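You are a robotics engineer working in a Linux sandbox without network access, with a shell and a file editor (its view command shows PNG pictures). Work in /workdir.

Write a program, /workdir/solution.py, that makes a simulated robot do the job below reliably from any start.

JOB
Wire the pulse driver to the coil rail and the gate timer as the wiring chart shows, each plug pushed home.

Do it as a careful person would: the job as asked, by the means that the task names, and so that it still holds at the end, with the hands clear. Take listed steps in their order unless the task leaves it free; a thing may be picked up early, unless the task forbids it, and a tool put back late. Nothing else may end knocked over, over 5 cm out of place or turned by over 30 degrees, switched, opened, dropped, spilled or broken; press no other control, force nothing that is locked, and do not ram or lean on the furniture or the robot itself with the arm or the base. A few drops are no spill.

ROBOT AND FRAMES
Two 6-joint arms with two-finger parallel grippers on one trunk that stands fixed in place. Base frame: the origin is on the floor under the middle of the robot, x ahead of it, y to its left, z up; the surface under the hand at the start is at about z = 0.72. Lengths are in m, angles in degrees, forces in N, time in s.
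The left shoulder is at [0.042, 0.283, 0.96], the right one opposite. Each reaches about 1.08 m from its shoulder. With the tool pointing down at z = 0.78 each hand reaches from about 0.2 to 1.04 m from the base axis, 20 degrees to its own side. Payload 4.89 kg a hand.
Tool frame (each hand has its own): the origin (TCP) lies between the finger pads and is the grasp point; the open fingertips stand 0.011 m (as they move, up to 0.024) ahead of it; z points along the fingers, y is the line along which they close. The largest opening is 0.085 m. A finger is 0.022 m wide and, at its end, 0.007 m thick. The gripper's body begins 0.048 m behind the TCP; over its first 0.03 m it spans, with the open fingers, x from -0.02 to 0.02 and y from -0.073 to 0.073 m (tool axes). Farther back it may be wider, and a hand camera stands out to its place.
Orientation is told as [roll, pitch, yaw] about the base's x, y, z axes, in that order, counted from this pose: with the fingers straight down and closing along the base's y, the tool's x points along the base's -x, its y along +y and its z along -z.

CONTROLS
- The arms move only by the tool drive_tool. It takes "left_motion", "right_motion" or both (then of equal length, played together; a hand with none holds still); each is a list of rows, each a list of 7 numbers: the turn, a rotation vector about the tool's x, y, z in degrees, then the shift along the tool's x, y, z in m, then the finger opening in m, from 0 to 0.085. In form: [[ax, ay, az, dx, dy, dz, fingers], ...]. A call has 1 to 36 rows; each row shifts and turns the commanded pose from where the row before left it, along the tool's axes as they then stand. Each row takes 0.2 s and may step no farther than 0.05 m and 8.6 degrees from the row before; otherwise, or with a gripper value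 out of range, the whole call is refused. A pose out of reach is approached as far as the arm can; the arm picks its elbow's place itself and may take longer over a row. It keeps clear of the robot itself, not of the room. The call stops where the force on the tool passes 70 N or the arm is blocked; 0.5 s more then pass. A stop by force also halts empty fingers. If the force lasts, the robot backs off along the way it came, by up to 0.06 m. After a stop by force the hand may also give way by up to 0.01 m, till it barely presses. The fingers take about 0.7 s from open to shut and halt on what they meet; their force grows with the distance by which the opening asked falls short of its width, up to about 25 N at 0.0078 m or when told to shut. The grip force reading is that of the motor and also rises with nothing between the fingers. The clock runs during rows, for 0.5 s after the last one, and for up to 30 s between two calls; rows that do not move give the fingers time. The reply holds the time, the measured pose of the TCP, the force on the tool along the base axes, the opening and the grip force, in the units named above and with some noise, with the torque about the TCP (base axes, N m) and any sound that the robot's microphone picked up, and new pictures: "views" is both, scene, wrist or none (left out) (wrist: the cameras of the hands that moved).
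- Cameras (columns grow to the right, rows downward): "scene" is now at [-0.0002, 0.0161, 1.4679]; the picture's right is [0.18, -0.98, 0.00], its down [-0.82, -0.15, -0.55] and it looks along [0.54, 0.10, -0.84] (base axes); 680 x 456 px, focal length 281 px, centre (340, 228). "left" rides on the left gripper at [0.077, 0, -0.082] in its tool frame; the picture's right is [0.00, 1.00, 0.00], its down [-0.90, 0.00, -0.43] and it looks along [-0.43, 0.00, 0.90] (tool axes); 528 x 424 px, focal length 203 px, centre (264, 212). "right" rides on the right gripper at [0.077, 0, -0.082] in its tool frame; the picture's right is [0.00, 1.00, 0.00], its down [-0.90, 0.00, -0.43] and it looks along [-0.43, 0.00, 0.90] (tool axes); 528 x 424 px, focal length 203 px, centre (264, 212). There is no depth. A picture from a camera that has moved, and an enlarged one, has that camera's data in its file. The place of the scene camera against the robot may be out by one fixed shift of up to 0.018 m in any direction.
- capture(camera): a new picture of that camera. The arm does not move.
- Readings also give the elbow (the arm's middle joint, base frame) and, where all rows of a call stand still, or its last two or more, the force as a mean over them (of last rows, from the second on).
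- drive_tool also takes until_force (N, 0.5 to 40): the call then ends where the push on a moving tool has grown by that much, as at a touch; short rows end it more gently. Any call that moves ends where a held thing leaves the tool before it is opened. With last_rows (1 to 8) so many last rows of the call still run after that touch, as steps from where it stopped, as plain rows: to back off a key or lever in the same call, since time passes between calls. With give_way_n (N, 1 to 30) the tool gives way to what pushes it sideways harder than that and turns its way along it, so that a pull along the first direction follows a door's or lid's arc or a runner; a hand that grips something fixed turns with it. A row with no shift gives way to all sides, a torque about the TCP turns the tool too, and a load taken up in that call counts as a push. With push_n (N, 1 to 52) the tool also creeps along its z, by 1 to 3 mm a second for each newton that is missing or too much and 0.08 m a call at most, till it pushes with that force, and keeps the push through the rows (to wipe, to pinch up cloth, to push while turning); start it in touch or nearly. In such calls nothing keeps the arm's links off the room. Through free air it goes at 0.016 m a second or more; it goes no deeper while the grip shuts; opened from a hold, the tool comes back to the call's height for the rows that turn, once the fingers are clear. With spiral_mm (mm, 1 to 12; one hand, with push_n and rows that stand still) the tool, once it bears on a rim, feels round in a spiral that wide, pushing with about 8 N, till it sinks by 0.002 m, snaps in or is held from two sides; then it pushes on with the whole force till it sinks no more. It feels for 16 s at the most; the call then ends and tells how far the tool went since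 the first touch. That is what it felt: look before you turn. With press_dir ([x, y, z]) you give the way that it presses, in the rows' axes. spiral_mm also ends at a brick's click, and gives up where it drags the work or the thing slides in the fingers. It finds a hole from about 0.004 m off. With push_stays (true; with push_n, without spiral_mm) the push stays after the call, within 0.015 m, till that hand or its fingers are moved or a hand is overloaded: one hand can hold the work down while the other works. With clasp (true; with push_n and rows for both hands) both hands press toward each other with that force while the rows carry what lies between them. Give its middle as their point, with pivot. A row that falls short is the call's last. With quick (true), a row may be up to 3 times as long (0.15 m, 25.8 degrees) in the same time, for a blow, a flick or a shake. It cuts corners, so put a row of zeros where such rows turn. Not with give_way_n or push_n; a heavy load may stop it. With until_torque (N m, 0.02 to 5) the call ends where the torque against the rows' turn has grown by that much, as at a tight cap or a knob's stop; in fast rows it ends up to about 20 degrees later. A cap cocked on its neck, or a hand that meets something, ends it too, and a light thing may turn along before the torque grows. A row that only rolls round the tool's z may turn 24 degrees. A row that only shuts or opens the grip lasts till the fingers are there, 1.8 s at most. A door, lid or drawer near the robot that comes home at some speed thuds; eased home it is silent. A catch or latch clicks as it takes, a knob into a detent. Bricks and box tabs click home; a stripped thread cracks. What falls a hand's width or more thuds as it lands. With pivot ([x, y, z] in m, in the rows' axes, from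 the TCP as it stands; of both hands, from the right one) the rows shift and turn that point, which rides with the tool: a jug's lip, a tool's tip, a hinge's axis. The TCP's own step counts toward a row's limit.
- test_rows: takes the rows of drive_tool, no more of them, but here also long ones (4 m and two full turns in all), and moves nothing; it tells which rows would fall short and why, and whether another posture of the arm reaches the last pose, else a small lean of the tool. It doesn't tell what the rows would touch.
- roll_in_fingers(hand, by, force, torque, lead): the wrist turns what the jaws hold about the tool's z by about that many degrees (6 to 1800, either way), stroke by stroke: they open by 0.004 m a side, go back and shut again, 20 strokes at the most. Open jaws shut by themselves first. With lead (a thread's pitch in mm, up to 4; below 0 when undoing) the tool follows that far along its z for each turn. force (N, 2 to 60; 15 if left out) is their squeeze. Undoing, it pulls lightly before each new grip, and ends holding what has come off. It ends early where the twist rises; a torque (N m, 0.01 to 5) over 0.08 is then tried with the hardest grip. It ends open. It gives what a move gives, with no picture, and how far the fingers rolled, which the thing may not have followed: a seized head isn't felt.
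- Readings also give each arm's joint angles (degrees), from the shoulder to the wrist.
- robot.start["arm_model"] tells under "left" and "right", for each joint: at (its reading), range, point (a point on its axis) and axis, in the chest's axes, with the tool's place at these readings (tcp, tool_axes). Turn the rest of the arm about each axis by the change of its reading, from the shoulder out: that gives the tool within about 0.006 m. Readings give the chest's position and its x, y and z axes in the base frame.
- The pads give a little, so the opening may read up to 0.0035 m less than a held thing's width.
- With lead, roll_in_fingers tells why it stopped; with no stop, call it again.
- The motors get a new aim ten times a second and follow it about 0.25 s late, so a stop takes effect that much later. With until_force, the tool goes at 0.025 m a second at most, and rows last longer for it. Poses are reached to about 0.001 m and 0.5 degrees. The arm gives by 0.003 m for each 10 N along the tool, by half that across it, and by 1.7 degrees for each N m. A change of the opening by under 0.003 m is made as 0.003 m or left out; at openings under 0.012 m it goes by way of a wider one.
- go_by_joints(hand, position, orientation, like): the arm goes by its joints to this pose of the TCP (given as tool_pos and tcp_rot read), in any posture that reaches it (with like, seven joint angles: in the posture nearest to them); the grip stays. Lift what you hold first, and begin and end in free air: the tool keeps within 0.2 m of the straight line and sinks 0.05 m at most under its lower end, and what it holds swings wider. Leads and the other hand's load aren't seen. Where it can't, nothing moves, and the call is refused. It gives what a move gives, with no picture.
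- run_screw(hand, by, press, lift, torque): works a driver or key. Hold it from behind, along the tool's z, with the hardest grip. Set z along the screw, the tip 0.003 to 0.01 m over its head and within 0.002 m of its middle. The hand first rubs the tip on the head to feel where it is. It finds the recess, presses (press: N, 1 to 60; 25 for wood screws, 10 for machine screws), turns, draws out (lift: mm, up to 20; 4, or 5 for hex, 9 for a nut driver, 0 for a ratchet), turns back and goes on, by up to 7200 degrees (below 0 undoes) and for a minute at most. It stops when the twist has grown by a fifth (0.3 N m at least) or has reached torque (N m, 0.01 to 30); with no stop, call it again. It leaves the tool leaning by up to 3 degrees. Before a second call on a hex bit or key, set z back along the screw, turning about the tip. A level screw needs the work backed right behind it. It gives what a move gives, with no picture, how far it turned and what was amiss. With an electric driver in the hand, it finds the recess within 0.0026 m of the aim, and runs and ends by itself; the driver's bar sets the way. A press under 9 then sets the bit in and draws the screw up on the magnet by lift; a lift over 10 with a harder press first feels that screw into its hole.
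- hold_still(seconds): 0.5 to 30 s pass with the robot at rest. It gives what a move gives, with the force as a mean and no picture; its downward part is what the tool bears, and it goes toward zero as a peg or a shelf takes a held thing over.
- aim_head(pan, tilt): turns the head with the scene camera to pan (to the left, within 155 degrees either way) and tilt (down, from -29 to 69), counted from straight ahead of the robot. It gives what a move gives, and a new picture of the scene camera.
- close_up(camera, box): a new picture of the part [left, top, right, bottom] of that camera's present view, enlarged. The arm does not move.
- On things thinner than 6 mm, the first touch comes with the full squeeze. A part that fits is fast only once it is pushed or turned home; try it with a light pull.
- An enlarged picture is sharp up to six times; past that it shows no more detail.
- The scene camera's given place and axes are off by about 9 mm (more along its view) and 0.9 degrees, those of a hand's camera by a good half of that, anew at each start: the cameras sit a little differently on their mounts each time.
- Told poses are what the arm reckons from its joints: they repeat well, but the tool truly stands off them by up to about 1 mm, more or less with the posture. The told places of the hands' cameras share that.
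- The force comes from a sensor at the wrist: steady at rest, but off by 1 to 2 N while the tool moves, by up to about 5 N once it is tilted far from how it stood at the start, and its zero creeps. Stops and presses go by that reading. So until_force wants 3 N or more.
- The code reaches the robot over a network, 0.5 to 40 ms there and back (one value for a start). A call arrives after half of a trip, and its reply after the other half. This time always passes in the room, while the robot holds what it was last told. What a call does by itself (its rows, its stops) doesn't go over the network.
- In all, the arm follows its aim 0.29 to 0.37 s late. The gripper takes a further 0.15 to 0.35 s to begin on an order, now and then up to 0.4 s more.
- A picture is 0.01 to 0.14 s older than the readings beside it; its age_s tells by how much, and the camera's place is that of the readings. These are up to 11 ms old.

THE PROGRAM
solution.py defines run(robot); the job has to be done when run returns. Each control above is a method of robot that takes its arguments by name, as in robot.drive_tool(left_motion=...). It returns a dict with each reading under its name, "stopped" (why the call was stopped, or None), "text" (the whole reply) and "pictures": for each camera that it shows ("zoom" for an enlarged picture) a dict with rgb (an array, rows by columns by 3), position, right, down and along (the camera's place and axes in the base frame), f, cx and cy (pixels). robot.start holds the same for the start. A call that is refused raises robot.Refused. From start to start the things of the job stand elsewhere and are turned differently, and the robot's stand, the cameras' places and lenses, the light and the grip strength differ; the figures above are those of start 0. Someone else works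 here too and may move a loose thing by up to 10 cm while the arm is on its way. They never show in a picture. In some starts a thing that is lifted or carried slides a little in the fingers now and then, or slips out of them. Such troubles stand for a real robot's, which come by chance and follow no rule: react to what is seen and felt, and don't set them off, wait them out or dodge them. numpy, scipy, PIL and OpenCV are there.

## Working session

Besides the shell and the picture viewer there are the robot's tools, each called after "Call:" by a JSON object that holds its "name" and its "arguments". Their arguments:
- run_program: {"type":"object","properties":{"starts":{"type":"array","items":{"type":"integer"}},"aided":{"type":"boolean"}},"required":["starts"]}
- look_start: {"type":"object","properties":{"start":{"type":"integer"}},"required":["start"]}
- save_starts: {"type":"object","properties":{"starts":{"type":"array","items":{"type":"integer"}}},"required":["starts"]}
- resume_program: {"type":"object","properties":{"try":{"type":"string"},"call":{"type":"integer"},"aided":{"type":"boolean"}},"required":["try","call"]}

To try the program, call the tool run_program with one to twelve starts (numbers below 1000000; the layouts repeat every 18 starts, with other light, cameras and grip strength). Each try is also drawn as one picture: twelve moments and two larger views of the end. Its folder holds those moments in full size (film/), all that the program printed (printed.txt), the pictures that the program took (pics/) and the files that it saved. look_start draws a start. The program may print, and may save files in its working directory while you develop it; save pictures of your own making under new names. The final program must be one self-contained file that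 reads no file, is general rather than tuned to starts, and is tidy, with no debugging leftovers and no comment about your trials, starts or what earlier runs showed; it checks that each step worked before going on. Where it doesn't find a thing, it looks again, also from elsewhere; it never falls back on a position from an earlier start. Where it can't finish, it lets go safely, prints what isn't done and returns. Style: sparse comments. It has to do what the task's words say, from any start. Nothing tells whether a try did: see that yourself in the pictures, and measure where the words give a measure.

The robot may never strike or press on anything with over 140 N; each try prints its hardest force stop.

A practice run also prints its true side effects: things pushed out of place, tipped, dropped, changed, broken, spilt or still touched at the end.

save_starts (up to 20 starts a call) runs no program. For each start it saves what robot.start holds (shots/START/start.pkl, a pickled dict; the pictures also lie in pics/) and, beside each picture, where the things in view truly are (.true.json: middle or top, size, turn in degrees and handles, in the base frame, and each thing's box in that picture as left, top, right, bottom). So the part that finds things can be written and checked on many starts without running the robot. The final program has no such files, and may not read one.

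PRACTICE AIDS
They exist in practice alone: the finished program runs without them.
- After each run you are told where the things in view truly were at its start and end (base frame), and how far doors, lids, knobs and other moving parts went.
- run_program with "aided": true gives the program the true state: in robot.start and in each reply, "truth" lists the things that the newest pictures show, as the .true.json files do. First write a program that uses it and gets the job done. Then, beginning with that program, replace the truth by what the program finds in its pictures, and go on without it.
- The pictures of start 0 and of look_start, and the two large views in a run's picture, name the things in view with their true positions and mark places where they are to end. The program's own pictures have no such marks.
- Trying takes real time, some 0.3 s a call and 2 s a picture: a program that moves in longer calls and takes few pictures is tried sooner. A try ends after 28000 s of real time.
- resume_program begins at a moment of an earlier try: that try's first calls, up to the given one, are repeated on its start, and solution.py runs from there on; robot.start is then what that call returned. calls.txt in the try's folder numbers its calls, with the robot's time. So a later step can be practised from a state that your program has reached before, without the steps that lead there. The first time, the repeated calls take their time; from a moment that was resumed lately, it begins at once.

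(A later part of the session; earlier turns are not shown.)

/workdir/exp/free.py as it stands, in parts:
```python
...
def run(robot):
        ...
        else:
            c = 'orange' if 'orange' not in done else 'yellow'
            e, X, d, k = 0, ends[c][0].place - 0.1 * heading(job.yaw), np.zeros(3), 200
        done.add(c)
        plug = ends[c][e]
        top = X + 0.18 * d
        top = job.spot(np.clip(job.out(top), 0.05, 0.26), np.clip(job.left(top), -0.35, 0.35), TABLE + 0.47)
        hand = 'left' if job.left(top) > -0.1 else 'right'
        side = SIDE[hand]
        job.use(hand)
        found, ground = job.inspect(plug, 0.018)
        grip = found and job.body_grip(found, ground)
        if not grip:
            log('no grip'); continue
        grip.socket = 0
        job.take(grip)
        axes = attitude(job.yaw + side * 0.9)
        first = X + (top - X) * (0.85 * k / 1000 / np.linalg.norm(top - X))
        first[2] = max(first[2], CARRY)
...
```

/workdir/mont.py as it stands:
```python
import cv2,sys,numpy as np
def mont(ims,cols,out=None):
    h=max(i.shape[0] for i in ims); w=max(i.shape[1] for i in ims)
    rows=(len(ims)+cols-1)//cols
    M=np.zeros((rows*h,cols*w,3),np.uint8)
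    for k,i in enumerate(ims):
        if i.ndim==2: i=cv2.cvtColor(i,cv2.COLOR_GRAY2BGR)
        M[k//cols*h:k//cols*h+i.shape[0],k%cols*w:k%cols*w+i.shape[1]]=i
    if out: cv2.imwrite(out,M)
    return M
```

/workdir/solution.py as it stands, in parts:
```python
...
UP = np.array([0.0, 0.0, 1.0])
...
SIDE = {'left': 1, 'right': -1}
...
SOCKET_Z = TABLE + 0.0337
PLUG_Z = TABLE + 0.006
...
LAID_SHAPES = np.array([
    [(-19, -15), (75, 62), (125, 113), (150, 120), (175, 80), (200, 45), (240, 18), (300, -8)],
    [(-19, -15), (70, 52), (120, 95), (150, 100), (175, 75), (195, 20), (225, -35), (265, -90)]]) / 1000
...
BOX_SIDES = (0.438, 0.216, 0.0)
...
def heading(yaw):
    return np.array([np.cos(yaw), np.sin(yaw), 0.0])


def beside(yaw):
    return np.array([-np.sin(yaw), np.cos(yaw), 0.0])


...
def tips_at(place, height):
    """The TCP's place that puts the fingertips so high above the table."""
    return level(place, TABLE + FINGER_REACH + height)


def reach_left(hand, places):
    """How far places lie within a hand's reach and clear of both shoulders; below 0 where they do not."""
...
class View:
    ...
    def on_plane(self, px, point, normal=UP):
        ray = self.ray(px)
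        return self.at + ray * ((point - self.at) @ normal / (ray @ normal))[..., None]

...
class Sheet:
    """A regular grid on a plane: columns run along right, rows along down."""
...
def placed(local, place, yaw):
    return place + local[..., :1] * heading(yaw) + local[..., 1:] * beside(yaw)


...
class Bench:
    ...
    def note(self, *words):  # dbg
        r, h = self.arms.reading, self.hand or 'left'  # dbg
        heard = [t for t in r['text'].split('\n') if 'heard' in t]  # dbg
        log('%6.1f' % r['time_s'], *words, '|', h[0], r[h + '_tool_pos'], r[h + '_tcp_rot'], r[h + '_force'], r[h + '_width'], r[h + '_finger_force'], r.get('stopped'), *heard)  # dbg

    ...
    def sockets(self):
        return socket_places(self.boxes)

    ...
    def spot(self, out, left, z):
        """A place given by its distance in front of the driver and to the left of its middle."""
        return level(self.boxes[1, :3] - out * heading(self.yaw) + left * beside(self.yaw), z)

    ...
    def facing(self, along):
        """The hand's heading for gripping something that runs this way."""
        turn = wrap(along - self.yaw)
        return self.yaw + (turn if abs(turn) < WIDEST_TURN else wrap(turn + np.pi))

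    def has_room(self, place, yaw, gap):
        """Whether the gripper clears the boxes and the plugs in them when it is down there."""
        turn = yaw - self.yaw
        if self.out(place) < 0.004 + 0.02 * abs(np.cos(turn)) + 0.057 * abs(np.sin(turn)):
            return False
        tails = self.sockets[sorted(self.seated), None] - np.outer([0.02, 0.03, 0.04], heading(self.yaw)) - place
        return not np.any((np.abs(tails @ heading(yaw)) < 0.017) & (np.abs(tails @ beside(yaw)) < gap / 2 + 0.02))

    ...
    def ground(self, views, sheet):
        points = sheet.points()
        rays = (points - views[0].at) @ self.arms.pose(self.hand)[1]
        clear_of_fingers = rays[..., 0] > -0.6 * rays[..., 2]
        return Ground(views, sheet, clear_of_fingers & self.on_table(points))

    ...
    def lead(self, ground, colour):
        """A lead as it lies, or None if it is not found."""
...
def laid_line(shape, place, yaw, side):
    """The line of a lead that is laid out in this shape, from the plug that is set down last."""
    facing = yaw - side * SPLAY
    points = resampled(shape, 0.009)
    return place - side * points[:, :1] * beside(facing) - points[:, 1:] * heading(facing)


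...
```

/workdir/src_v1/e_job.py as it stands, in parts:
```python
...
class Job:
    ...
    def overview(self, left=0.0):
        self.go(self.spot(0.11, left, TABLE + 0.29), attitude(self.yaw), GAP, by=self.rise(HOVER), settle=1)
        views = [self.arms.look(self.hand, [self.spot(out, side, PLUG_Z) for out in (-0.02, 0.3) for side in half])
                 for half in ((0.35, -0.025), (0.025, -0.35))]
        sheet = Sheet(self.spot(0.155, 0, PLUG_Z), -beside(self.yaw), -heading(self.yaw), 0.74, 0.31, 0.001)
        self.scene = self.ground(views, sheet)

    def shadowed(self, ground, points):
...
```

```bash
cd /workdir; sed -n 321,620p src/f_job.py
```

```text
        try:
            self.arms.travel(paths, settle=1, step=step, **(dict(until_force=7) if gently else {}))
        finally:
            for hand in paths:
                if self.arms.width(hand) < (0.001 if self.held[hand].on_cord else 0.009):
                    self.held[hand] = None
        if not all(self.held[hand] for hand in paths):
            raise Trouble('the lead slipped out of the fingers')

    def carry(self, path):
        """Carries a plug; a hand with the lead's other end keeps alongside."""
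        alongside = [(self.spot(max(self.out(at), 0.08), self.left(at) + 0.21 * SIDE[self.other], max(at[2], CARRY)),
                      attitude(self.yaw)) for at, _ in path]
        self.haul(path, self.held[self.other] and alongside)

    def lift(self):
        """Lifts what is held; a lead that is held at both ends comes clear of the table."""
        if self.held[self.other] and self.rise(HIGH):
            at, axes = self.arms.aim[self.other]
            self.haul(self.rise(HIGH), [(level(at, HIGH), axes)], gently=True)
        elif self.rise(CARRY):
            self.haul(self.rise(CARRY), gently=True)

    def turning_to(self, yaw):
        """The hand's attitude that gives what it holds this heading, or comes closest."""
        turn = wrap(yaw_of(-self.arms.aim[self.hand][1][:, 0]) - self.yaw) + wrap(yaw - self.held[self.hand].along)
        return attitude(self.yaw + np.clip(turn, -WIDEST_TURN, WIDEST_TURN))

    def set_down(self, path, place, yaw, axes):
        """Follows a path and leaves the held end lying at a place."""
        grip = self.held[self.hand]
        # A plug that hangs from its cord is dragged into line.
        first, last = (place - share * grip.behind * heading(yaw) for share in (0.4, 1))
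        self.haul([*path, (tips_at(first, 0.035), axes), (tips_at(last, 0.018), axes)], step=0.02)
        self.touch_down(axes)
        self.note('laid', round(self.out(place), 3), round(self.left(place), 3), round(np.degrees(yaw)))  # dbg
        self.let_go()

    def lay_out(self, lead):
        """Peels a lead off the table and off any other lead till it hangs, and lays it down as an open V."""
        hand, grip = self.hand, self.held[self.hand]
        _, _, near, yaw = self.layout(lead, grip.end, [hand])
        axes = self.turning_to(yaw)
        line, free = lead.seen_from(grip.end)
        last = line[free - 1]
        away = 0.15 * unit(line[max(free - 12, 0)] - last) if free < len(line) else 0.06 * heading(yaw)
        top = self.spot(np.clip(self.out(last + away), 0.05, 0.26), self.left(last + away), HANGING)
        slack = max(free / 1000 - grip.behind, 0.13)
        path = [level(line[free // 2], TABLE + max(0.42 * slack, 0.1)), last + 0.85 * slack * unit(top - last), top]
        self.haul([*self.rise(CARRY), *((at, axes) for at in path)], gently=True)
        self.laid[lead.colour] = max(self.laid.values()) + 1
        self.layouts.append((lead.colour, near))
        side = lead.side(grip.end)
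        start = near - side * 0.31 * beside(yaw - side * SPLAY) + 0.037 * heading(yaw - side * SPLAY)
        far = near - side * 0.31 * beside(yaw - side * SPLAY)  # dbg
        log('    far end', round(self.out(far), 3), round(self.left(far), 3))  # dbg
        self.haul([(level(start, HANGING), axes)], step=0.012)
        way = near - 0.4 * grip.behind * heading(yaw) - start
        arc = [level(start + way * np.cos(a), TABLE + 0.035 + (0.35 - grip.behind) * np.sin(a) ** 1.3)
               for a in np.radians((90, 70, 50, 30, 12))]
        self.set_down([(at, axes) for at in arc], near, yaw, axes)
        self.awkward.discard(lead.colour)

    def lay_down(self):
        """Lays the loose end of a lead that is plugged in at its other end in the open."""
        grip = self.held[self.hand]
        place, yaw = self.resting_place(grip.socket)
        at, axes = self.arms.aim[self.hand]
        new_axes, path = self.turning_to(yaw), []
        if at[2] < CARRY - 0.01:
            back = at - grip.on_cord * 0.03 * heading(grip.along)
            back = back if self.out(back) >= min(self.out(at), 0.07) else at
            path = [(back + 0.012 * UP, axes), (level(back, CARRY), axes)]
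        self.haul([*path, (level(place - 0.4 * grip.behind * heading(yaw), CARRY), new_axes)], gently=True)
        self.set_down([], place, yaw, new_axes)

    def put_back(self):
        """Sets what is held down where it was taken, so that its cord is slack when the fingers open."""
        grip = self.held[self.hand]
        if grip:
            at, axes = self.arms.aim[self.hand][0], attitude(self.facing(grip.plug.yaw))
            if at[2] > TABLE + 0.04:
                self.go(level(grip.place, min(at[2], CARRY)), axes, strict=False, step=0.02, until_force=12)
            self.touch_down(self.arms.aim[self.hand][1])
        self.let_go()

    def let_go(self):
        if self.arms.grip[self.hand] == 0:
            self.go(*self.arms.aim[self.hand], 0.021, strict=False, loaded=True, settle=1)
        self.held[self.hand] = None

    def free_hands(self):
        for hand in sorted(HANDS, key=lambda h: h != self.hand):
            if self.arms.grip[hand] == 0:
                self.use(hand)
                self.put_back()

    # Pushing a plug home

    def press(self, home, axes, force):
        """A straight push toward home; tells whether the plug has snapped in."""
        way = heading(yaw_of(-axes[:, 0]))
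        start = home + way * ((self.arms.aim[self.hand][0] - home) @ way)
        self.go(home + 0.02 * way, axes, by=[(start, axes)], strict=False, loaded=True, step=0.003, until_force=force)
        self.note('press', force, (self.arms.pose(self.hand)[0] - home) * 1000)  # dbg
        return self.arms.snapped

    def feel_for_hole(self):
        arms, hand = self.arms, self.hand
        arms.drive(**{hand + '_motion': [[0.0] * 7] * 3}, push_n=14, spiral_mm=6, press_dir=[-1, 0, 0])
        arms.aim[hand] = arms.pose(hand)
        self.note('spiral')  # dbg
        return arms.snapped

    def reseat(self, socket, gap, force):
        """Grips a plug that stands so far out of its socket and presses it; tells whether it is home."""
        arms, hand, yaw = self.arms, self.hand, self.boxes[SOCKET_BOX[socket], 3]
        way, axes = heading(yaw), attitude(yaw)
        home = self.sockets[socket] - (PLUG_HALF + 0.006) * way + 0.018 * UP
        at = home - gap * way
        self.go(at, axes, 0.021, strict=False, step=0.005, until_force=6)
        arms.move({hand: [(at, axes, None), (at, axes, 0.0)]})
        self.note('regrip')  # dbg
        gripped = arms.width(hand) > 0.0105
        if gripped:
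            self.press(home, axes, force)
        there = gripped and (arms.snapped or (home - arms.pose(hand)[0]) @ way < 0.004)
        self.let_go()
        return there

    def home_pose(self, grip):
        """The hand's place and attitude that put the held plug level in its socket."""
        x, _, z, dip = grip.pose
        yaw = self.boxes[SOCKET_BOX[grip.socket], 3]
        axes, pin = attitude(yaw, -np.clip(dip, -0.05, 0.35)), PLUG_HALF + 0.006
        return self.sockets[grip.socket] + 0.006 * heading(yaw) - axes @ [x - pin * np.cos(dip), 0, z + pin * np.sin(dip)], axes

    def shifted(self, grip):
        """Looks how the plug sits in the fingers now; tells whether that has changed much."""
        before = grip.pose
        grip.pose, score = fit_in_fingers(self.look_at_fingers(), *self.arms.pose(self.hand), before)
        log('    shifted', (grip.pose - before) * [1000, 1000, 1000, 57.3], score)  # dbg
        return np.linalg.norm((grip.pose - before)[:3]) > 0.003 or abs(grip.pose[3] - before[3]) > 0.14

    def plug_in(self):
        arms, hand, grip = self.arms, self.hand, self.held[self.hand]
        socket, grip.along = grip.socket, self.boxes[SOCKET_BOX[grip.socket], 3]
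        way, (home, axes) = heading(grip.along), self.home_pose(grip)
        ready = home - 0.024 * way
        self.lift()
        first = level(ready - 0.08 * way, HIGH) if self.held[self.other] else level(ready - 0.03 * way, CARRY)
        self.carry([(first, axes), (level(ready - 0.005 * way, CARRY), axes), (ready, axes)])
        self.laid[grip.plug.colour] = max(self.laid.values()) + 1
        self.shifted(grip)
        home, axes = self.home_pose(grip)
        self.go(home - 0.02 * way, axes, strict=False, settle=1)
        self.note('ready', NAMES[socket], (arms.pose(hand)[0] - home) * 1000, PLUG_HALF - grip.pose[0], grip.pose[2])  # dbg

        def short():
            return (home - arms.pose(hand)[0]) @ way

        def here():
            return arms.pose(hand)[0] + short() * way

        arms.snapped = False
        if not self.press(home, axes, 22) and short() < 0.007:
            self.press(here(), axes, 36)
        if not arms.snapped and short() > 0.004:
            self.look_at_fingers()  # dbg
            if not self.feel_for_hole() and short() < 0.009:
                self.press(here(), axes, 36)
        if not arms.snapped and (self.shifted(grip) or short() > 0.004):
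            self.go(here() - 0.03 * way, axes, strict=False, step=0.005)
            raise Trouble(f'the plug did not go into {NAMES[socket]}')
        self.let_go()
        if not arms.snapped and not self.reseat(socket, 0.002, 36):
            raise Trouble(f'the plug is not home in {NAMES[socket]}')
        self.seated.add(socket)

    def check_group(self, sockets, force):
        """Looks at three sockets and presses what stands out or is not as expected; tells whether all was well."""
        gaps = self.plug_gaps(sockets)
        limit = min(min(gaps.values(), default=0) + 0.00035, 0.004)
        doubtful = [k for k in sockets if (k in gaps) != (k in self.seated) or gaps.get(k, limit) > limit]
        for socket in doubtful:
            gap, at = max(gaps.get(socket, 0), 0), self.sockets[socket] - 0.02 * heading(self.yaw)
            self.use(self.hand_for(at))
            self.go(level(at - gap * heading(self.yaw), CARRY), attitude(self.yaw), 0.021,
                    by=[*self.rise(HOVER), (level(at, HOVER), attitude(self.yaw))], settle=1)
            self.arms.snapped = False
            (self.seated.add if self.reseat(socket, gap, force) else self.seated.discard)(socket)
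        return not doubtful

    def check_sockets(self):
        for sockets in np.arange(12).reshape(4, 3).tolist():
            if not self.check_group(sockets, 22):
                self.check_group(sockets, 36)

    # The job

    def attempt(self, action, *arguments):
        try:
            action(*arguments)
        except Trouble as trouble:
            self.note('TROUBLE', trouble)  # dbg
            return False
        return True

    def holding(self):
        return [hand for hand in HANDS if self.held[hand]]

    def move_lead(self, lead, ways):
        self.take_somehow(ways)
        self.lay_out(lead)

    def wire_lead(self, lead):
        """Takes a lead with both hands and plugs in both ends, the one at the outer box first."""
        ends, sockets = dict(zip(HANDS, self.by_hands(lead))), dict(zip(HANDS, self.pair(lead.colour)))
        others = dict(zip(HANDS, HANDS[::-1]))
        order = sorted(HANDS, key=lambda hand: self.crowding(ends[hand])
                       + 10 * max(SIDE[hand] * self.left(ends[others[hand]].place) - 0.1, 0))
        if not self.take_plug([(ends[hand], hand) for hand in order]):
            raise Trouble(f'there is no room to take the {lead.colour} plugs')
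        self.take_far_end(ends[self.other])
        if len(self.holding()) == 1 and self.setbacks[lead.colour] < 2:
            self.setbacks[lead.colour] += 1
            return self.lay_out(lead)
        self.lift()
        for hand in sorted(self.holding(), key=lambda hand: SOCKET_BOX[sockets[hand]] == 1):
            if self.held[hand]:
                self.use(hand)
                self.held[hand].socket = sockets[hand]
                self.attempt(self.plug_in)
        for hand in self.holding():
            self.use(hand)
            self.lay_down()
        if not self.seated.issuperset(sockets.values()):
            raise Trouble(f'the {lead.colour} lead is not plugged in')

    def finish_lead(self, lead):
        """Plugs in the loose end of a lead whose other end is home, or else lays it where it is easier to take."""
        end, socket = lead.ends[0], next(k for k in self.pair(lead.colour) if k not in self.seated)
        self.take_somehow([(end, self.hand_for(end.place, self.sockets[socket]))])
        self.held[self.hand].socket = socket
        if not self.held[self.hand].pluggable:
            self.lay_down()
        elif not self.attempt(self.plug_in):
            if self.held[self.hand]:
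                self.lay_down()
            raise Trouble(f'the {lead.colour} lead is not plugged in')

    def next_step(self):
        """What to do next, with which lead."""
        begun = sorted(self.with_loose_ends(1), key=self.setbacks.get)
        if begun:
            return self.finish_lead, self.leads[begun[0]]
        if not self.with_loose_ends(2):
            raise Trouble('no loose lead was found')
        self.choose_target()
        if not self.waiting and self.handy(self.leads[self.target]):
            return self.wire_lead, self.leads[self.target]
        return self.move_lead, *self.ways_to_move(self.waiting or {self.target})

    def one_round(self, troubles):
        self.take_stock((0, 0.1, -0.1)[troubles // 2 % 3])
        action, lead, *rest = self.next_step()
        if not self.attempt(action, lead, *rest):
            self.setbacks[lead.colour] += 1
            self.awkward.add(lead.colour)
            self.free_hands()
            raise Trouble(f'the {lead.colour} lead needs another go')

    def wire(self):
        troubles = 0
        for _ in range(45):
            troubles = 0 if self.attempt(self.one_round, troubles) else troubles + 1
            if (troubles and self.seated) or len(self.seated) == 12:
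                if self.attempt(self.check_sockets) and len(self.seated) == 12:
                    return


def run(robot):
    job = Job(robot)
    try:
        job.survey()
        job.read_chart()
        job.wire()
    except (Trouble, robot.Refused) as trouble:
        print(trouble)
    if job.hand:
        job.free_hands()
        job.park(job.hand)
    missing = [name for k, name in enumerate(NAMES) if k not in job.seated]
    print('Not plugged in: ' + ', '.join(missing) if missing else 'All twelve plugs are home.')
```

```bash
cd /workdir; python3 lg.py '023_start221' | cut -c1-230 | grep -n -i -B8 -A6 thud | head -60; ls runs | tail -15; awk '{ if (length($0) > 120) c++ } END { print c }' solution.py; which pyflakes flake8 pylint ruff; python3 -c "import pyflakes" ; python3 --version
```

```text
2-== 023_start221
3-14.6 target yellow ['orange', 'red'] T 
4-24.2 take orange 0.005 F 0.151 0.154 19 0.986  r ; laid 0.07 -0.038 28 
5-74.2 target yellow [] T 
6-77.2 take yellow 0.005 F 0.103 0.212 -8 0.987  r
7-101.2 take yellow 0.005 F 0.134 0.227 16 0.983  l ; p22(0,-0) l SNAP ; p22(-0,-0) r SNAP
8-137.3 target red [] T 
9-139.7 take red 0.005 F 0.117 0.016 -2 0.984  r ; laid 0.108 0.3 28 
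10:248.2 target red [] F  THUD
11-252.1 take red 0.005 F 0.248 0.105 -115 0.987  r ; laid 0.082 0.013 -28 
12-304.9 target red [] F 
13-308.8 take red 0.005 F 0.083 0.014 -73 0.985  r ; laid 0.107 0.038 -28 
14-357.0 target red [] T 
15-363.6 take red 0.005 F 0.225 0.249 89 0.985  l
16-381.2 take red 0.005 F 0.12 0.028 2 0.983  r ; p22(2,-1) l SNAP ; p22(1,-0) r SNAP
017_start147
017_start148
017_start149
023_start209
023_start215
023_start221
023_start231
023_start232
023_start235
023_start248
023_start252
023_start260
023_start273
023_start282
023_start297
19
Python 3.13.15which: no pyflakes in (/usr/local/sbin:/usr/local/bin:/usr/sbin:/usr/bin:/sbin:/bin)
which: no flake8 in (/usr/local/sbin:/usr/local/bin:/usr/sbin:/usr/bin:/sbin:/bin)
which: no pylint in (/usr/local/sbin:/usr/local/bin:/usr/sbin:/usr/bin:/sbin:/bin)
which: no ruff in (/usr/local/sbin:/usr/local/bin:/usr/sbin:/usr/bin:/sbin:/bin)
Traceback (most recent call last):
  File "<string>", line 1, in <module>
    import pyflakes
ModuleNotFoundError: No module named 'pyflakes'
```

```bash
cd /workdir; cat sm.py; cat pic.py; d=$(ls -d runs/023_start221*); ls $d; grep -n -i thud $d/calls.txt | head
```

```text
import sys,glob,re
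for d in sorted(glob.glob('runs/'+sys.argv[1]),key=lambda d:(d.split('_')[0],int(d.split('start')[-1]))):
    L=open(d+'/log.txt').read().split('\n')
    pr=[l for l in L if ' press ' in l]
    print('==',d[5:],'laid',sum(' laid ' in l for l in L),'snaps',sum('snap' in l for l in L),'presses',len(pr),'spirals',sum(' spiral' in l.split('|')[0] for l in L),'thuds',sum('thud' in l for l in L),'regrips',[l.split()[0] for l in L if 'regrip' in l],'again',sum('pose again' in l for l in L))
    for l in L:
        if 'TROUBLE' in l and 'another go' not in l: print('    ',re.sub(r'\(stopped in row.*?: (.{28}).*',r'(\1)',l.split('|')[0]).replace('TROUBLE ',''))
    g=[l.split('|')[0] for l in L if ' gaps ' in l]
    last=max([i for i,l in enumerate(g) if '{0:' in l and (i==0 or '{0:' not in g[i-1])],default=0)
    print('     final',' / '.join(' '.join(re.findall(r': (-?[\d.]+)',x)) for x in g[last:]))
import sys,glob,re,cv2,json
from mont import mont
# pic.py run t0 t1 [cols] [scale]: pictures taken between two robot times
def between(run,t0,t1):
    d='runs/'+run
    calls=[l.split() for l in open(d+'/calls.txt') if l[0].isdigit()]
    fs=sorted(glob.glob(d+'/pics/*.png'))
    fs=sorted([f for f in fs if not f.split('/')[-1].startswith('000')],key=lambda f:int(f.split('/')[-1].split('_')[0]))
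    cs=[c for c in calls if c[3] in('close_up','capture')]
    out=[(f,c[0],c[1]) for f,c in zip(fs,cs) if t0<=float(c[1])<=t1]
    return out
if __name__=='__main__':
    ims=[]
    for a in sys.argv[3:]:
        r,t0,t1=a.split(':')
        for f,n,t in between(r,float(t0),float(t1)):
            im=cv2.imread(f); im=cv2.resize(im,(int(float(sys.argv[2])),int(float(sys.argv[2])*im.shape[0]/im.shape[1])),interpolation=cv2.INTER_AREA)
            cv2.putText(im,'%s #%s %ss'%(r.split('start')[-1],n,t),(3,14),0,0.5,(0,255,255),1); ims.append(im)
    mont(ims,int(sys.argv[1]),'v/a.png'); print(len(ims))
calls.txt
film
film.png
log.txt
pics
printed.txt
solution.py
```

```bash
cd /workdir; d=runs/023_start221; grep -n -i -B14 -A3 thud $d/log.txt | cut -c1-260; awk '$2>=135 && $2<=252' $d/calls.txt | cut -c1-170; python3 pic.py 3 520 023_start221:135:252
```

```text
43- 139.7 take red 0.005 False 0.117 0.016 -2 0.9841 | r [0.5966, -0.0971, 0.8699] [0.0, -0.4, -2.0] [-0.1, -0.1, 0.8] 0.0241 0.1 None
44- 143.6 down 0.0054 | r [0.5136, -0.0917, 0.7484] [0.0, -0.5, -2.0] [0.5, -0.1, 0.9] 0.0195 0.2 stopped in row 6 (right hand): the force on the tool changed by as much as was asked; the commanded pose now lies on the row's line, as far along as the tool got
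45- 145.3 shut | r [0.513, -0.0921, 0.7493] [-0.1, 0.0, -2.0] [0.1, -0.2, 0.2] 0.0125 27.2 None
46-    colour [100.  34.  35.] 0.6556 0.6244
47-    pose [ 0.7606  0.35   -0.6792 -2.7002] 0.7025
48- 149.6 shut | r [0.5108, -0.0924, 0.7447] [0.0, -2.5, -1.9] [-0.5, -0.1, 9.8] 0.0119 27.3 None
49-    colour [130.  40.  41.] 1.4039 0.6668
50-    pose again [-5.2817  0.25   18.2719  0.8001] 0.7109
51-    grip
52-    grip
53-    grip
54-    far end 0.234 0.017
55- 243.8 laid 0.108 0.3 28 | r [0.5226, 0.1869, 0.7444] [0.1, 0.2, -16.5] [-0.1, 0.2, 0.1] 0.0119 26.7 stopped in row 8 (right hand): the force on the tool changed by as much as was asked; the commanded pose now lies on the row's line, as far along as the too
56-    beneath {'green': ['orange'], 'blue': ['orange', 'black'], 'black': ['blue']}
57: 248.2 target red [] False | r [0.5248, -0.1085, 1.0114] [-0.2, -0.2, 0.2] [0.0, 0.1, -0.5] 0.0241 0.0 None heard: thud
58-    ways [(2.1, 'red', -1, 'right'), (2.6, 'red', 1, 'right')]
59-    grip (-11, 0.005, 0.026, np.False_)
60- 252.1 take red 0.005 False 0.248 0.105 -115 0.9874 | r [0.4204, 0.0645, 0.8695] [-0.3, 0.2, 64.2] [0.3, -0.6, 0.1] 0.0241 0.1 None
58 137.3 s drive_tool
59 137.3 s close_up
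60 137.3 s close_up
61 139.7 s drive_tool
62 139.7 s close_up
63 141.8 s drive_tool
64 143.6 s drive_tool
65 145.3 s drive_tool
66 145.3 s close_up
67 146.9 s drive_tool
68 148.1 s drive_tool
69 149.6 s drive_tool
70 149.6 s close_up
71 163.6 s drive_tool
72 166.9 s drive_tool
73 166.9 s close_up
74 168.3 s drive_tool
75 168.3 s close_up
76 171.5 s drive_tool
77 178.4 s drive_tool
78 181.7 s drive_tool
79 181.7 s close_up
80 182.9 s drive_tool
81 182.9 s close_up
82 186.1 s drive_tool
83 192.3 s drive_tool
84 195.8 s drive_tool
85 195.8 s close_up
86 197.2 s drive_tool
87 197.2 s close_up
88 200.4 s drive_tool
89 230.8 s drive_tool
90 234.4 s drive_tool
91 241.7 s drive_tool
92 243.8 s drive_tool
93 245.3 s drive_tool
94 248.2 s drive_tool
95 248.2 s close_up
96 248.2 s close_up
13
```

View /workdir/v/a.png

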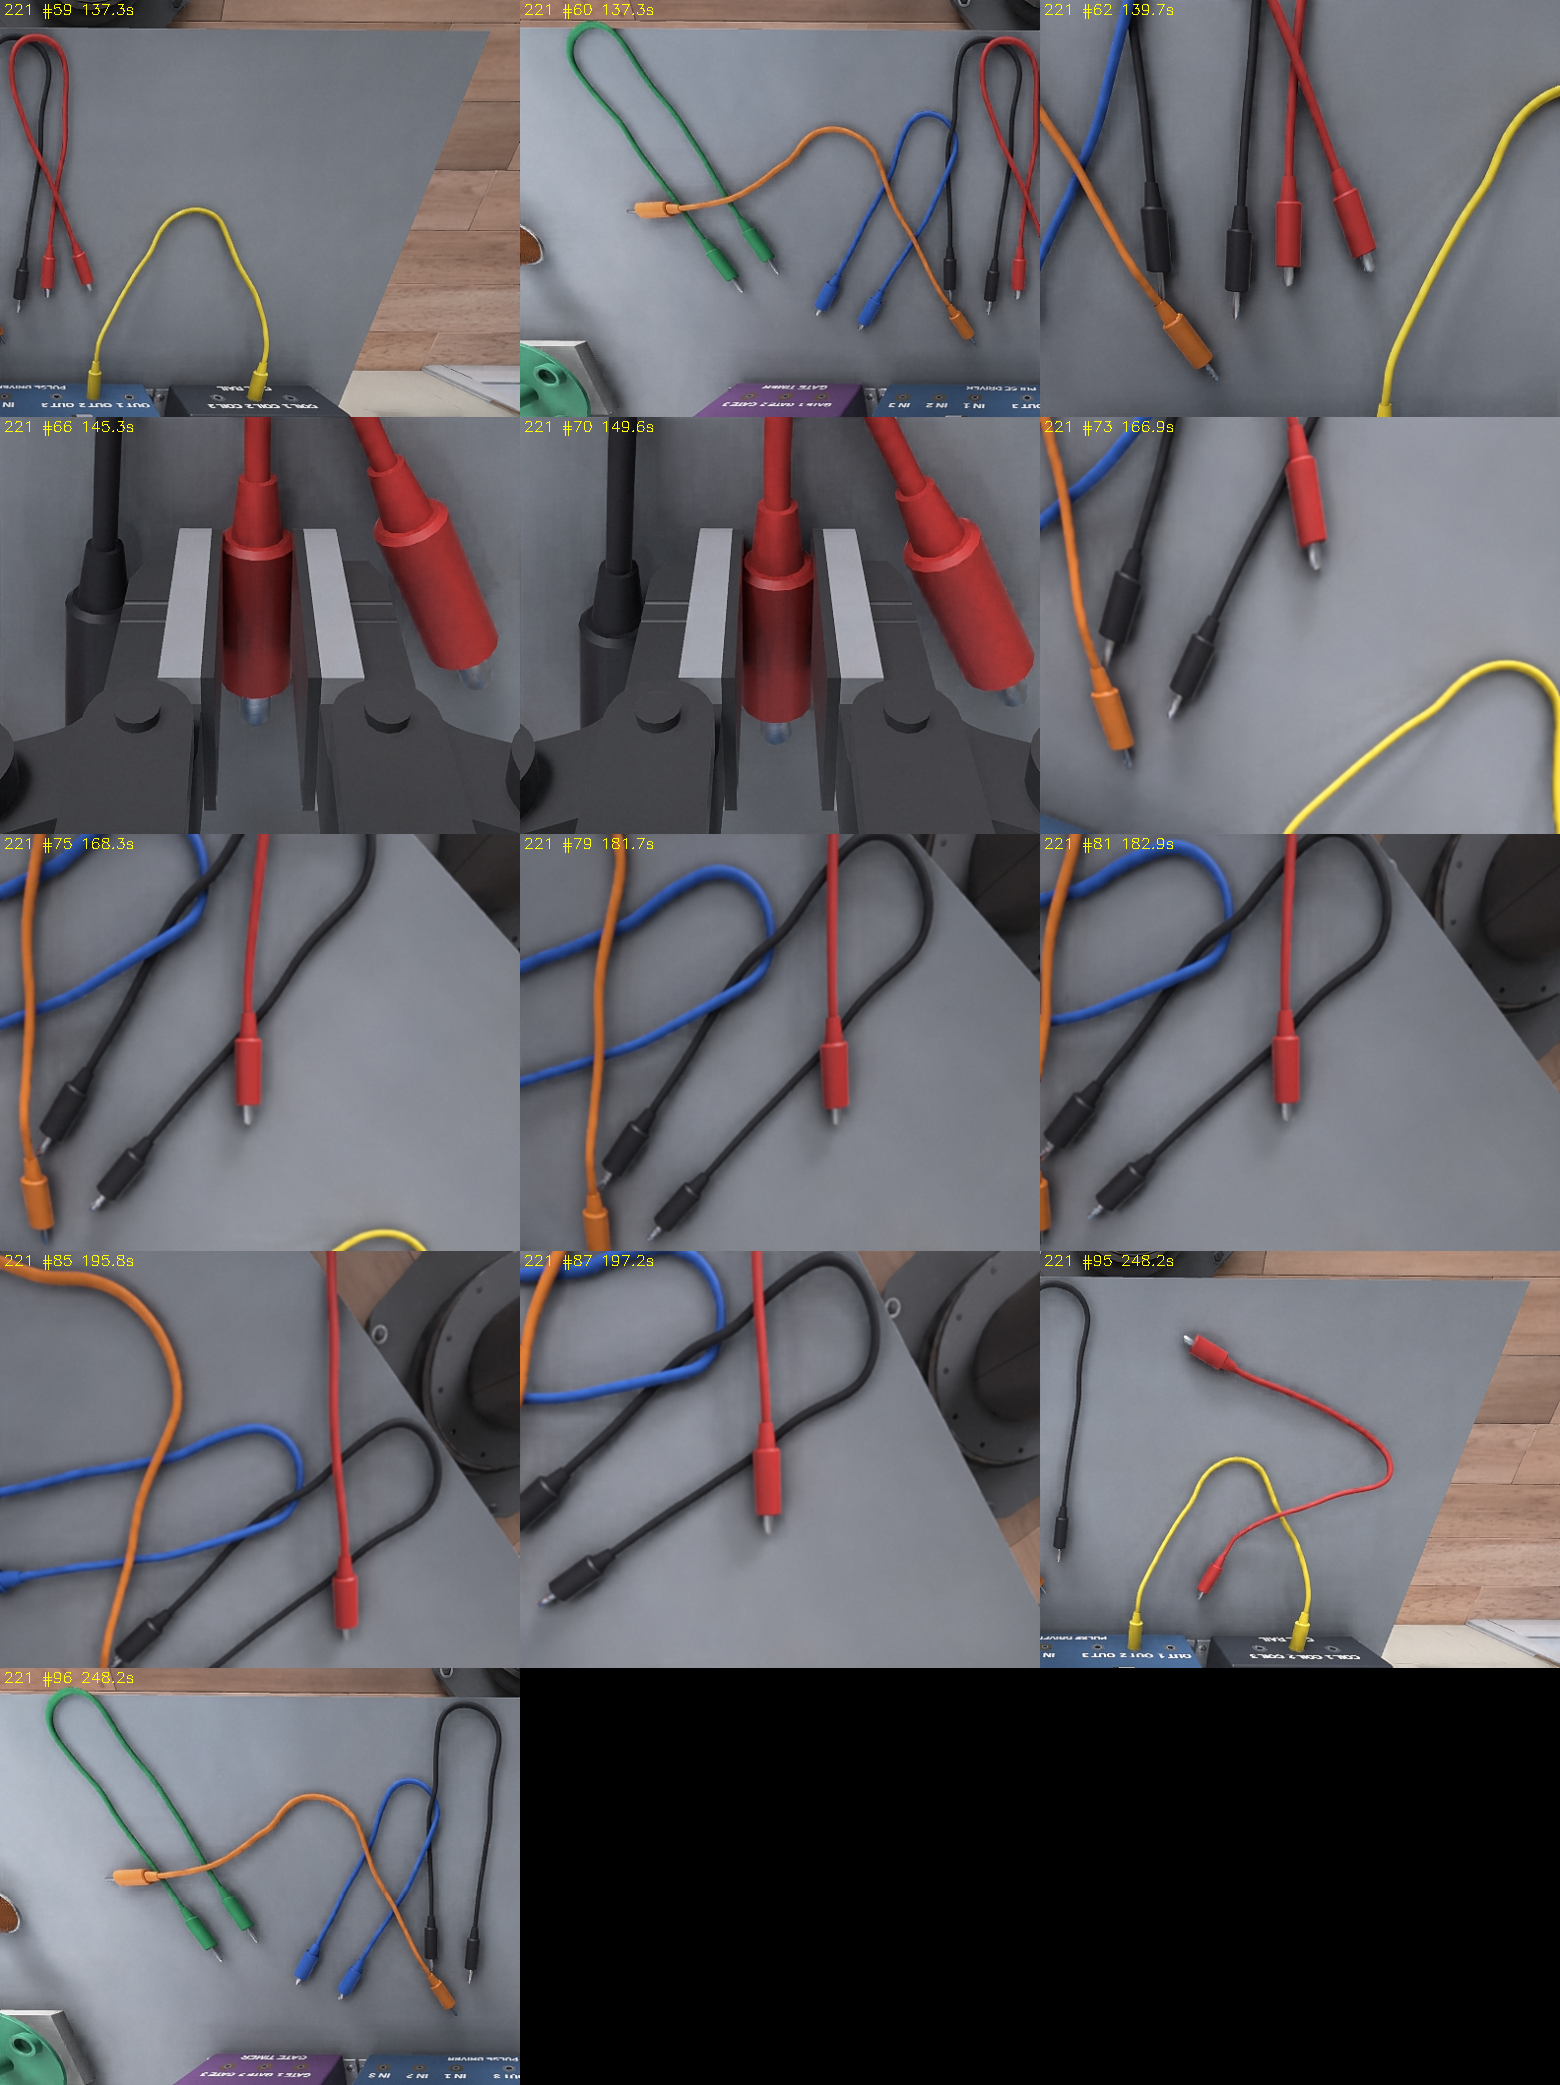

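```bash
cd /workdir; for r in 014 015 016 017 023; do echo "$r: laid $(cat runs/${r}_*/log.txt | grep -c ' laid ') thuds $(cat runs/${r}_*/log.txt | grep -c thud)"; done; grep -n thud runs/01[4-7]_*/log.txt | cut -c1-200; ls runs/023_start221/film
```

```text
014: laid 41 thuds 1
015: laid 0 thuds 0
016: laid 62 thuds 0
017: laid 45 thuds 0
023: laid 61 thuds 1
runs/014_start11/log.txt:164: 581.3 TROUBLE the right hand did not arrive (stopped in row 3 (right hand): the held thing left the tool; the commanded pose is now the measured one) | r [0.4596, -0.0392
00_0s.png
01_26s.png
02_74s.png
03_103s.png
04_137s.png
05_192s.png
06_285s.png
07_381s.png
08_482s.png
09_566s.png
10_713s.png
11_874s.pngcat: 'runs/015_*/log.txt': No such file or directory
cat: 'runs/015_*/log.txt': No such file or directory
```

```bash
cd /workdir; grep -hv '# dbg$' src/a_core.py src/b_boxes.py src/c_sockets.py src/d_leads.py src/d2_held.py src/e_bench.py src/f_job.py > /tmp/f.py; awk 'length($0) > 120 { print NR": "$0 }' /tmp/f.py; grep -n 'on_plane\|\.picture\b' /tmp/f.py; grep -n '#' /tmp/f.py
```

```text
106:     return np.min([np.hypot(wrist + 0.1, 0.133) - stretch, stretch - folded, apart - 0.27, places[..., 0] - 0.24], axis=0)
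343:                 return np.array([[*placed(np.array([-0.04, side]), timer, yaw)[:2], SOCKET_Z, yaw] for side in BOX_SIDES])
561:             small = cv2.resize(bright.clip(0, 255), None, fx=step / 0.002, fy=step / 0.002, interpolation=cv2.INTER_AREA)
767:     ways = np.array([[z / 1000, 0, -x / 1000, 0], [0, 0.001, 0, 0], [x / 1000, 0, z / 1000, 0], [0, 0, 0, np.radians(1)]])
772:         poses = pose + np.array(list(itertools.product(*(s * np.arange(-n, n + 1) for s, n in zip(steps, counts))))) @ ways
774:         local = np.stack([x - along * np.cos(dip) - up * np.sin(dip), y + across, z + along * np.sin(dip) - up * np.cos(dip)], -1)
782:         scores = strength / (strength + 0.08) @ weights - 0.6 * np.sqrt(np.abs(off[:, [0, 2]])).sum(1) - 0.1 * np.abs(off[:, 3])
895:         rest = np.array([0.4, 0.6 * SIDE[hand], 1.05]) if self.boxes is None else self.spot(0.18, 0.55 * SIDE[hand], 1.05)
953:         return self.ground(views, Sheet(self.spot(0.155, 0, PLUG_Z), -beside(self.yaw), -heading(self.yaw), 0.74, 0.31, 0.001))
1144:         lines, swung = (np.concatenate([laid_line(shape, places[:, None], yaw, side) for yaw in yaws]) for shape in LAID_SHAPES)
1156:         cost += sum(4 * (np.linalg.norm(near - place, axis=1) < 0.03) for colour, place in self.layouts if colour == lead.colour)
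1184:             place = self.spot(0.05 + 0.2 * np.sin(swing) + 0.2 * span, start + side * (span + 0.02) * np.cos(swing), PLUG_Z)
1235:             if hidden < 3 and self.has_room(course[k], self.facing(along), 0.017) and any(reach_left(h, course[k]) > 0 for h in hands):
1242:         *by, last = [(tips_at(self.arms.aim[self.hand][0], height), axes) for height in np.arange(0.005, -0.007, -0.0017)]
1484:         return self.sockets[grip.socket] + 0.006 * heading(yaw) - axes @ [x - pin * np.cos(dip), 0, z + pin * np.sin(dip)], axes
135:        self.picture = picture
157:    def on_plane(self, px, point, normal=UP):
40:# A hanging lead settles in one of these shapes (along its chord, backward) when it is laid out.
47:# How far the coil rail, the driver and the timer stand to the left of the timer.
49:# Per socket: its box, and how far it sits to the left of that box's middle.
568:        # What is dark right beside a coloured lead may be its shadow.
596:            # A shadow or the lead's other plug may lie along one side.
706:    # The end of the sleeve is the sharpest mark.
780:        # A tilted plug rests on one of its rims.
826:    # Finding the boxes and reading the chart
884:    # Moving one hand while the other waits
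924:    # Looking at the leads
1204:    # Taking a lead
1217:        # A grip behind the plug's middle keeps the gripper clear of the boxes when the plug is home.
1276:            # Shut fingers pass between the cords and push them aside as they open.
1349:    # Carrying a lead and laying it down
1386:        # A plug that hangs from its cord is dragged into line.
1449:    # Pushing a plug home
1544:    # The job
```

```bash
cd /workdir; cat > /tmp/ed.py <<'EOF'
import re
def sub(path, old, new):
    s = open(path).read()
    assert s.count(old) == 1, (path, old, s.count(old))
    open(path, 'w').write(s.replace(old, new))

A, B, C, D, H, E, F = ('src/%s.py' % n for n in 'a_core b_boxes c_sockets d_leads d2_held e_bench f_job'.split())

sub(A, """    return np.min([np.hypot(wrist + 0.1, 0.133) - stretch, stretch - folded, apart - 0.27, places[..., 0] - 0.24], axis=0)
""", """    extended = np.hypot(wrist + 0.1, 0.133)
    return np.min([extended - stretch, stretch - folded, apart - 0.27, places[..., 0] - 0.24], axis=0)
""")
sub(A, "        self.picture = picture\n", "")
sub(A, """    def on_plane(self, px, point, normal=UP):
        ray = self.ray(px)
        return self.at + ray * ((point - self.at) @ normal / (ray @ normal))[..., None]

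""", "")
sub(B, """                return np.array([[*placed(np.array([-0.04, side]), timer, yaw)[:2], SOCKET_Z, yaw] for side in BOX_SIDES])
""", """                fronts = placed(np.array([(-0.04, side) for side in BOX_SIDES]), timer, yaw)
                return np.array([(x, y, SOCKET_Z, yaw) for x, y, _ in fronts])
""")
sub(D, """            small = cv2.resize(bright.clip(0, 255), None, fx=step / 0.002, fy=step / 0.002, interpolation=cv2.INTER_AREA)
""", """            scale = step / 0.002
            small = cv2.resize(bright.clip(0, 255), None, fx=scale, fy=scale, interpolation=cv2.INTER_AREA)
""")
sub(H, """    ways = np.array([[z / 1000, 0, -x / 1000, 0], [0, 0.001, 0, 0], [x / 1000, 0, z / 1000, 0], [0, 0, 0, np.radians(1)]])
""", """    ways = np.array([[z, 0, -x, 0], [0, 1, 0, 0], [x, 0, z, 0], [0, 0, 0, 1]]) * [0.001, 0.001, 0.001, np.radians(1)]
""")
sub(H, """        poses = pose + np.array(list(itertools.product(*(s * np.arange(-n, n + 1) for s, n in zip(steps, counts))))) @ ways
""", """        grid = itertools.product(*(step * np.arange(-n, n + 1) for step, n in zip(steps, counts)))
        poses = pose + np.array(list(grid)) @ ways
""")
sub(H, """        local = np.stack([x - along * np.cos(dip) - up * np.sin(dip), y + across, z + along * np.sin(dip) - up * np.cos(dip)], -1)
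""", """        cos, sin = np.cos(dip), np.sin(dip)
        local = np.stack([x - along * cos - up * sin, y + across, z + along * sin - up * cos], -1)
""")
sub(H, """        scores = strength / (strength + 0.08) @ weights - 0.6 * np.sqrt(np.abs(off[:, [0, 2]])).sum(1) - 0.1 * np.abs(off[:, 3])
        pose = poses[scores.argmax()]
    return pose, scores.max()
""", """        surprise = 0.6 * np.sqrt(np.abs(off[:, [0, 2]])).sum(1) + 0.1 * np.abs(off[:, 3])
        pose = poses[np.argmax(strength / (strength + 0.08) @ weights - surprise)]
    return pose
""")
sub(E, """        rest = np.array([0.4, 0.6 * SIDE[hand], 1.05]) if self.boxes is None else self.spot(0.18, 0.55 * SIDE[hand], 1.05)
""", """        side = SIDE[hand]
        rest = np.array([0.4, 0.6 * side, 1.05]) if self.boxes is None else self.spot(0.18, 0.55 * side, 1.05)
""")
sub(E, """        return self.ground(views, Sheet(self.spot(0.155, 0, PLUG_Z), -beside(self.yaw), -heading(self.yaw), 0.74, 0.31, 0.001))
""", """        sheet = Sheet(self.spot(0.155, 0, PLUG_Z), -beside(self.yaw), -heading(self.yaw), 0.74, 0.31, 0.001)
        return self.ground(views, sheet)
""")
sub(F, """        lines, swung = (np.concatenate([laid_line(shape, places[:, None], yaw, side) for yaw in yaws]) for shape in LAID_SHAPES)
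""", """        lines, swung = (np.concatenate([laid_line(shape, places[:, None], yaw, side) for yaw in yaws])
                        for shape in LAID_SHAPES)
""")
sub(F, """        cost += sum(4 * (np.linalg.norm(near - place, axis=1) < 0.03) for colour, place in self.layouts if colour == lead.colour)
""", """        cost += sum(4 * (np.linalg.norm(near - place, axis=1) < 0.03)
                    for colour, place in self.layouts if colour == lead.colour)
""")
sub(F, """            place = self.spot(0.05 + 0.2 * np.sin(swing) + 0.2 * span, start + side * (span + 0.02) * np.cos(swing), PLUG_Z)
""", """            left = start + side * (span + 0.02) * np.cos(swing)
            place = self.spot(0.05 + 0.2 * np.sin(swing) + 0.2 * span, left, PLUG_Z)
""")
sub(F, """            if hidden < 3 and self.has_room(course[k], self.facing(along), 0.017) and any(reach_left(h, course[k]) > 0 for h in hands):
""", """            reached = any(reach_left(hand, course[k]) > 0 for hand in hands)
            if hidden < 3 and reached and self.has_room(course[k], self.facing(along), 0.017):
""")
sub(F, """        *by, last = [(tips_at(self.arms.aim[self.hand][0], height), axes) for height in np.arange(0.005, -0.007, -0.0017)]
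""", """        \"\"\"Lowers the hand till it feels something; gives the fingertips' height there.\"\"\"
        at = self.arms.aim[self.hand][0]
        *by, last = [(tips_at(at, height), axes) for height in np.arange(0.005, -0.007, -0.0017)]
""")
sub(F, """        return self.sockets[grip.socket] + 0.006 * heading(yaw) - axes @ [x - pin * np.cos(dip), 0, z + pin * np.sin(dip)], axes
""", """        pin_middle = axes @ [x - pin * np.cos(dip), 0, z + pin * np.sin(dip)]
        return self.sockets[grip.socket] + 0.006 * heading(yaw) - pin_middle, axes
""")
s = open(F).read()
s = s.replace('grip.pose, score = fit_in_fingers', 'grip.pose = fit_in_fingers').replace('57.3], score)  # dbg', '57.3])  # dbg')
open(F, 'w').write(s)
sub(F, """            self.note('TROUBLE', trouble)  # dbg
""", """            self.note('TROUBLE', trouble)  # dbg
            print(f'Setback: {trouble}.')
""")
sub(F, """    except (Trouble, robot.Refused) as trouble:
        print(trouble)
""", """    except (Trouble, robot.Refused) as trouble:
        print(f'Stopped: {trouble}.')
""")
EOF
python3 /tmp/ed.py
cat > final.sh <<'EOF'
#!/bin/bash
cd /workdir
python3 - <<'PY'
import re
parts = [open('src/%s.py' % n).read() for n in 'a_core b_boxes c_sockets d_leads d2_held e_bench f_job'.split()]
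parts = ['\n'.join(l for l in p.split('\n') if not l.endswith('# dbg')).strip('\n') for p in parts]
s = '\n\n\n'.join(parts) + '\n'
s = re.sub(r'\n{3,}(?=\S)', '\n\n\n', s)
s = re.sub(r'\n{3,}(?= )', '\n\n', s)
open('solution.py', 'w').write(s)
PY
python3 -m py_compile solution.py && wc -l solution.py
EOF
chmod +x final.sh; ./final.sh; awk 'length($0) > 120 { print NR": "$0 }' solution.py
cat > /tmp/lint.py <<'EOF'
import ast, builtins, re, symtable, collections
src = open('/workdir/solution.py').read()
tree = ast.parse(src)
names = collections.Counter(n.id for n in ast.walk(tree) if isinstance(n, ast.Name) and isinstance(n.ctx, ast.Load))
attrs = collections.Counter(n.attr for n in ast.walk(tree) if isinstance(n, ast.Attribute) and isinstance(n.ctx, ast.Load))
top = symtable.symtable(src, 's', 'exec')
glob = {s.get_name() for s in top.get_symbols() if s.is_assigned() or s.is_imported() or s.is_namespace()}
print('unused globals', [g for g in glob if not names[g]])
def walk(t):
    for s in t.get_symbols():
        if s.is_global() and s.get_name() not in glob and not hasattr(builtins, s.get_name()):
            print('undefined', t.get_name(), s.get_name())
    for c in t.get_children(): walk(c)
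walk(top)
for c in [n for n in tree.body if isinstance(n, ast.ClassDef)]:
    for f in c.body:
        if isinstance(f, ast.FunctionDef) and not f.name.startswith('__') and not attrs[f.name]:
            print('unused method', c.name, f.name)
stored = {n.attr for n in ast.walk(tree) if isinstance(n, ast.Attribute) and isinstance(n.ctx, ast.Store)}
print('unused attrs', [a for a in stored if not attrs[a]])
defined = stored | {f.name for f in ast.walk(tree) if isinstance(f, ast.FunctionDef)}
print('undefined self attrs', {n.attr for n in ast.walk(tree) if isinstance(n, ast.Attribute) and isinstance(n.value, ast.Name) and n.value.id in ('self', 'job', 'arms', 'grip', 'plug', 'lead', 'ground', 'view') and n.attr not in defined})
for f in ast.walk(tree):
    if isinstance(f, ast.FunctionDef):
        loads = {n.id for n in ast.walk(f) if isinstance(n, ast.Name) and isinstance(n.ctx, ast.Load)}
        stores = {n.id for n in ast.walk(f) if isinstance(n, ast.Name) and isinstance(n.ctx, ast.Store)} | {a.arg for a in f.args.args}
        u = stores - loads - {'_', 'self', 'cls'}
        if u: print('unused locals', f.name, u)
EOF
python3 /tmp/lint.py
```

```text
1645 solution.py
unused globals ['run']
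unused method View ray
unused attrs []
undefined self attrs set()
unused locals legs {'count'}
```

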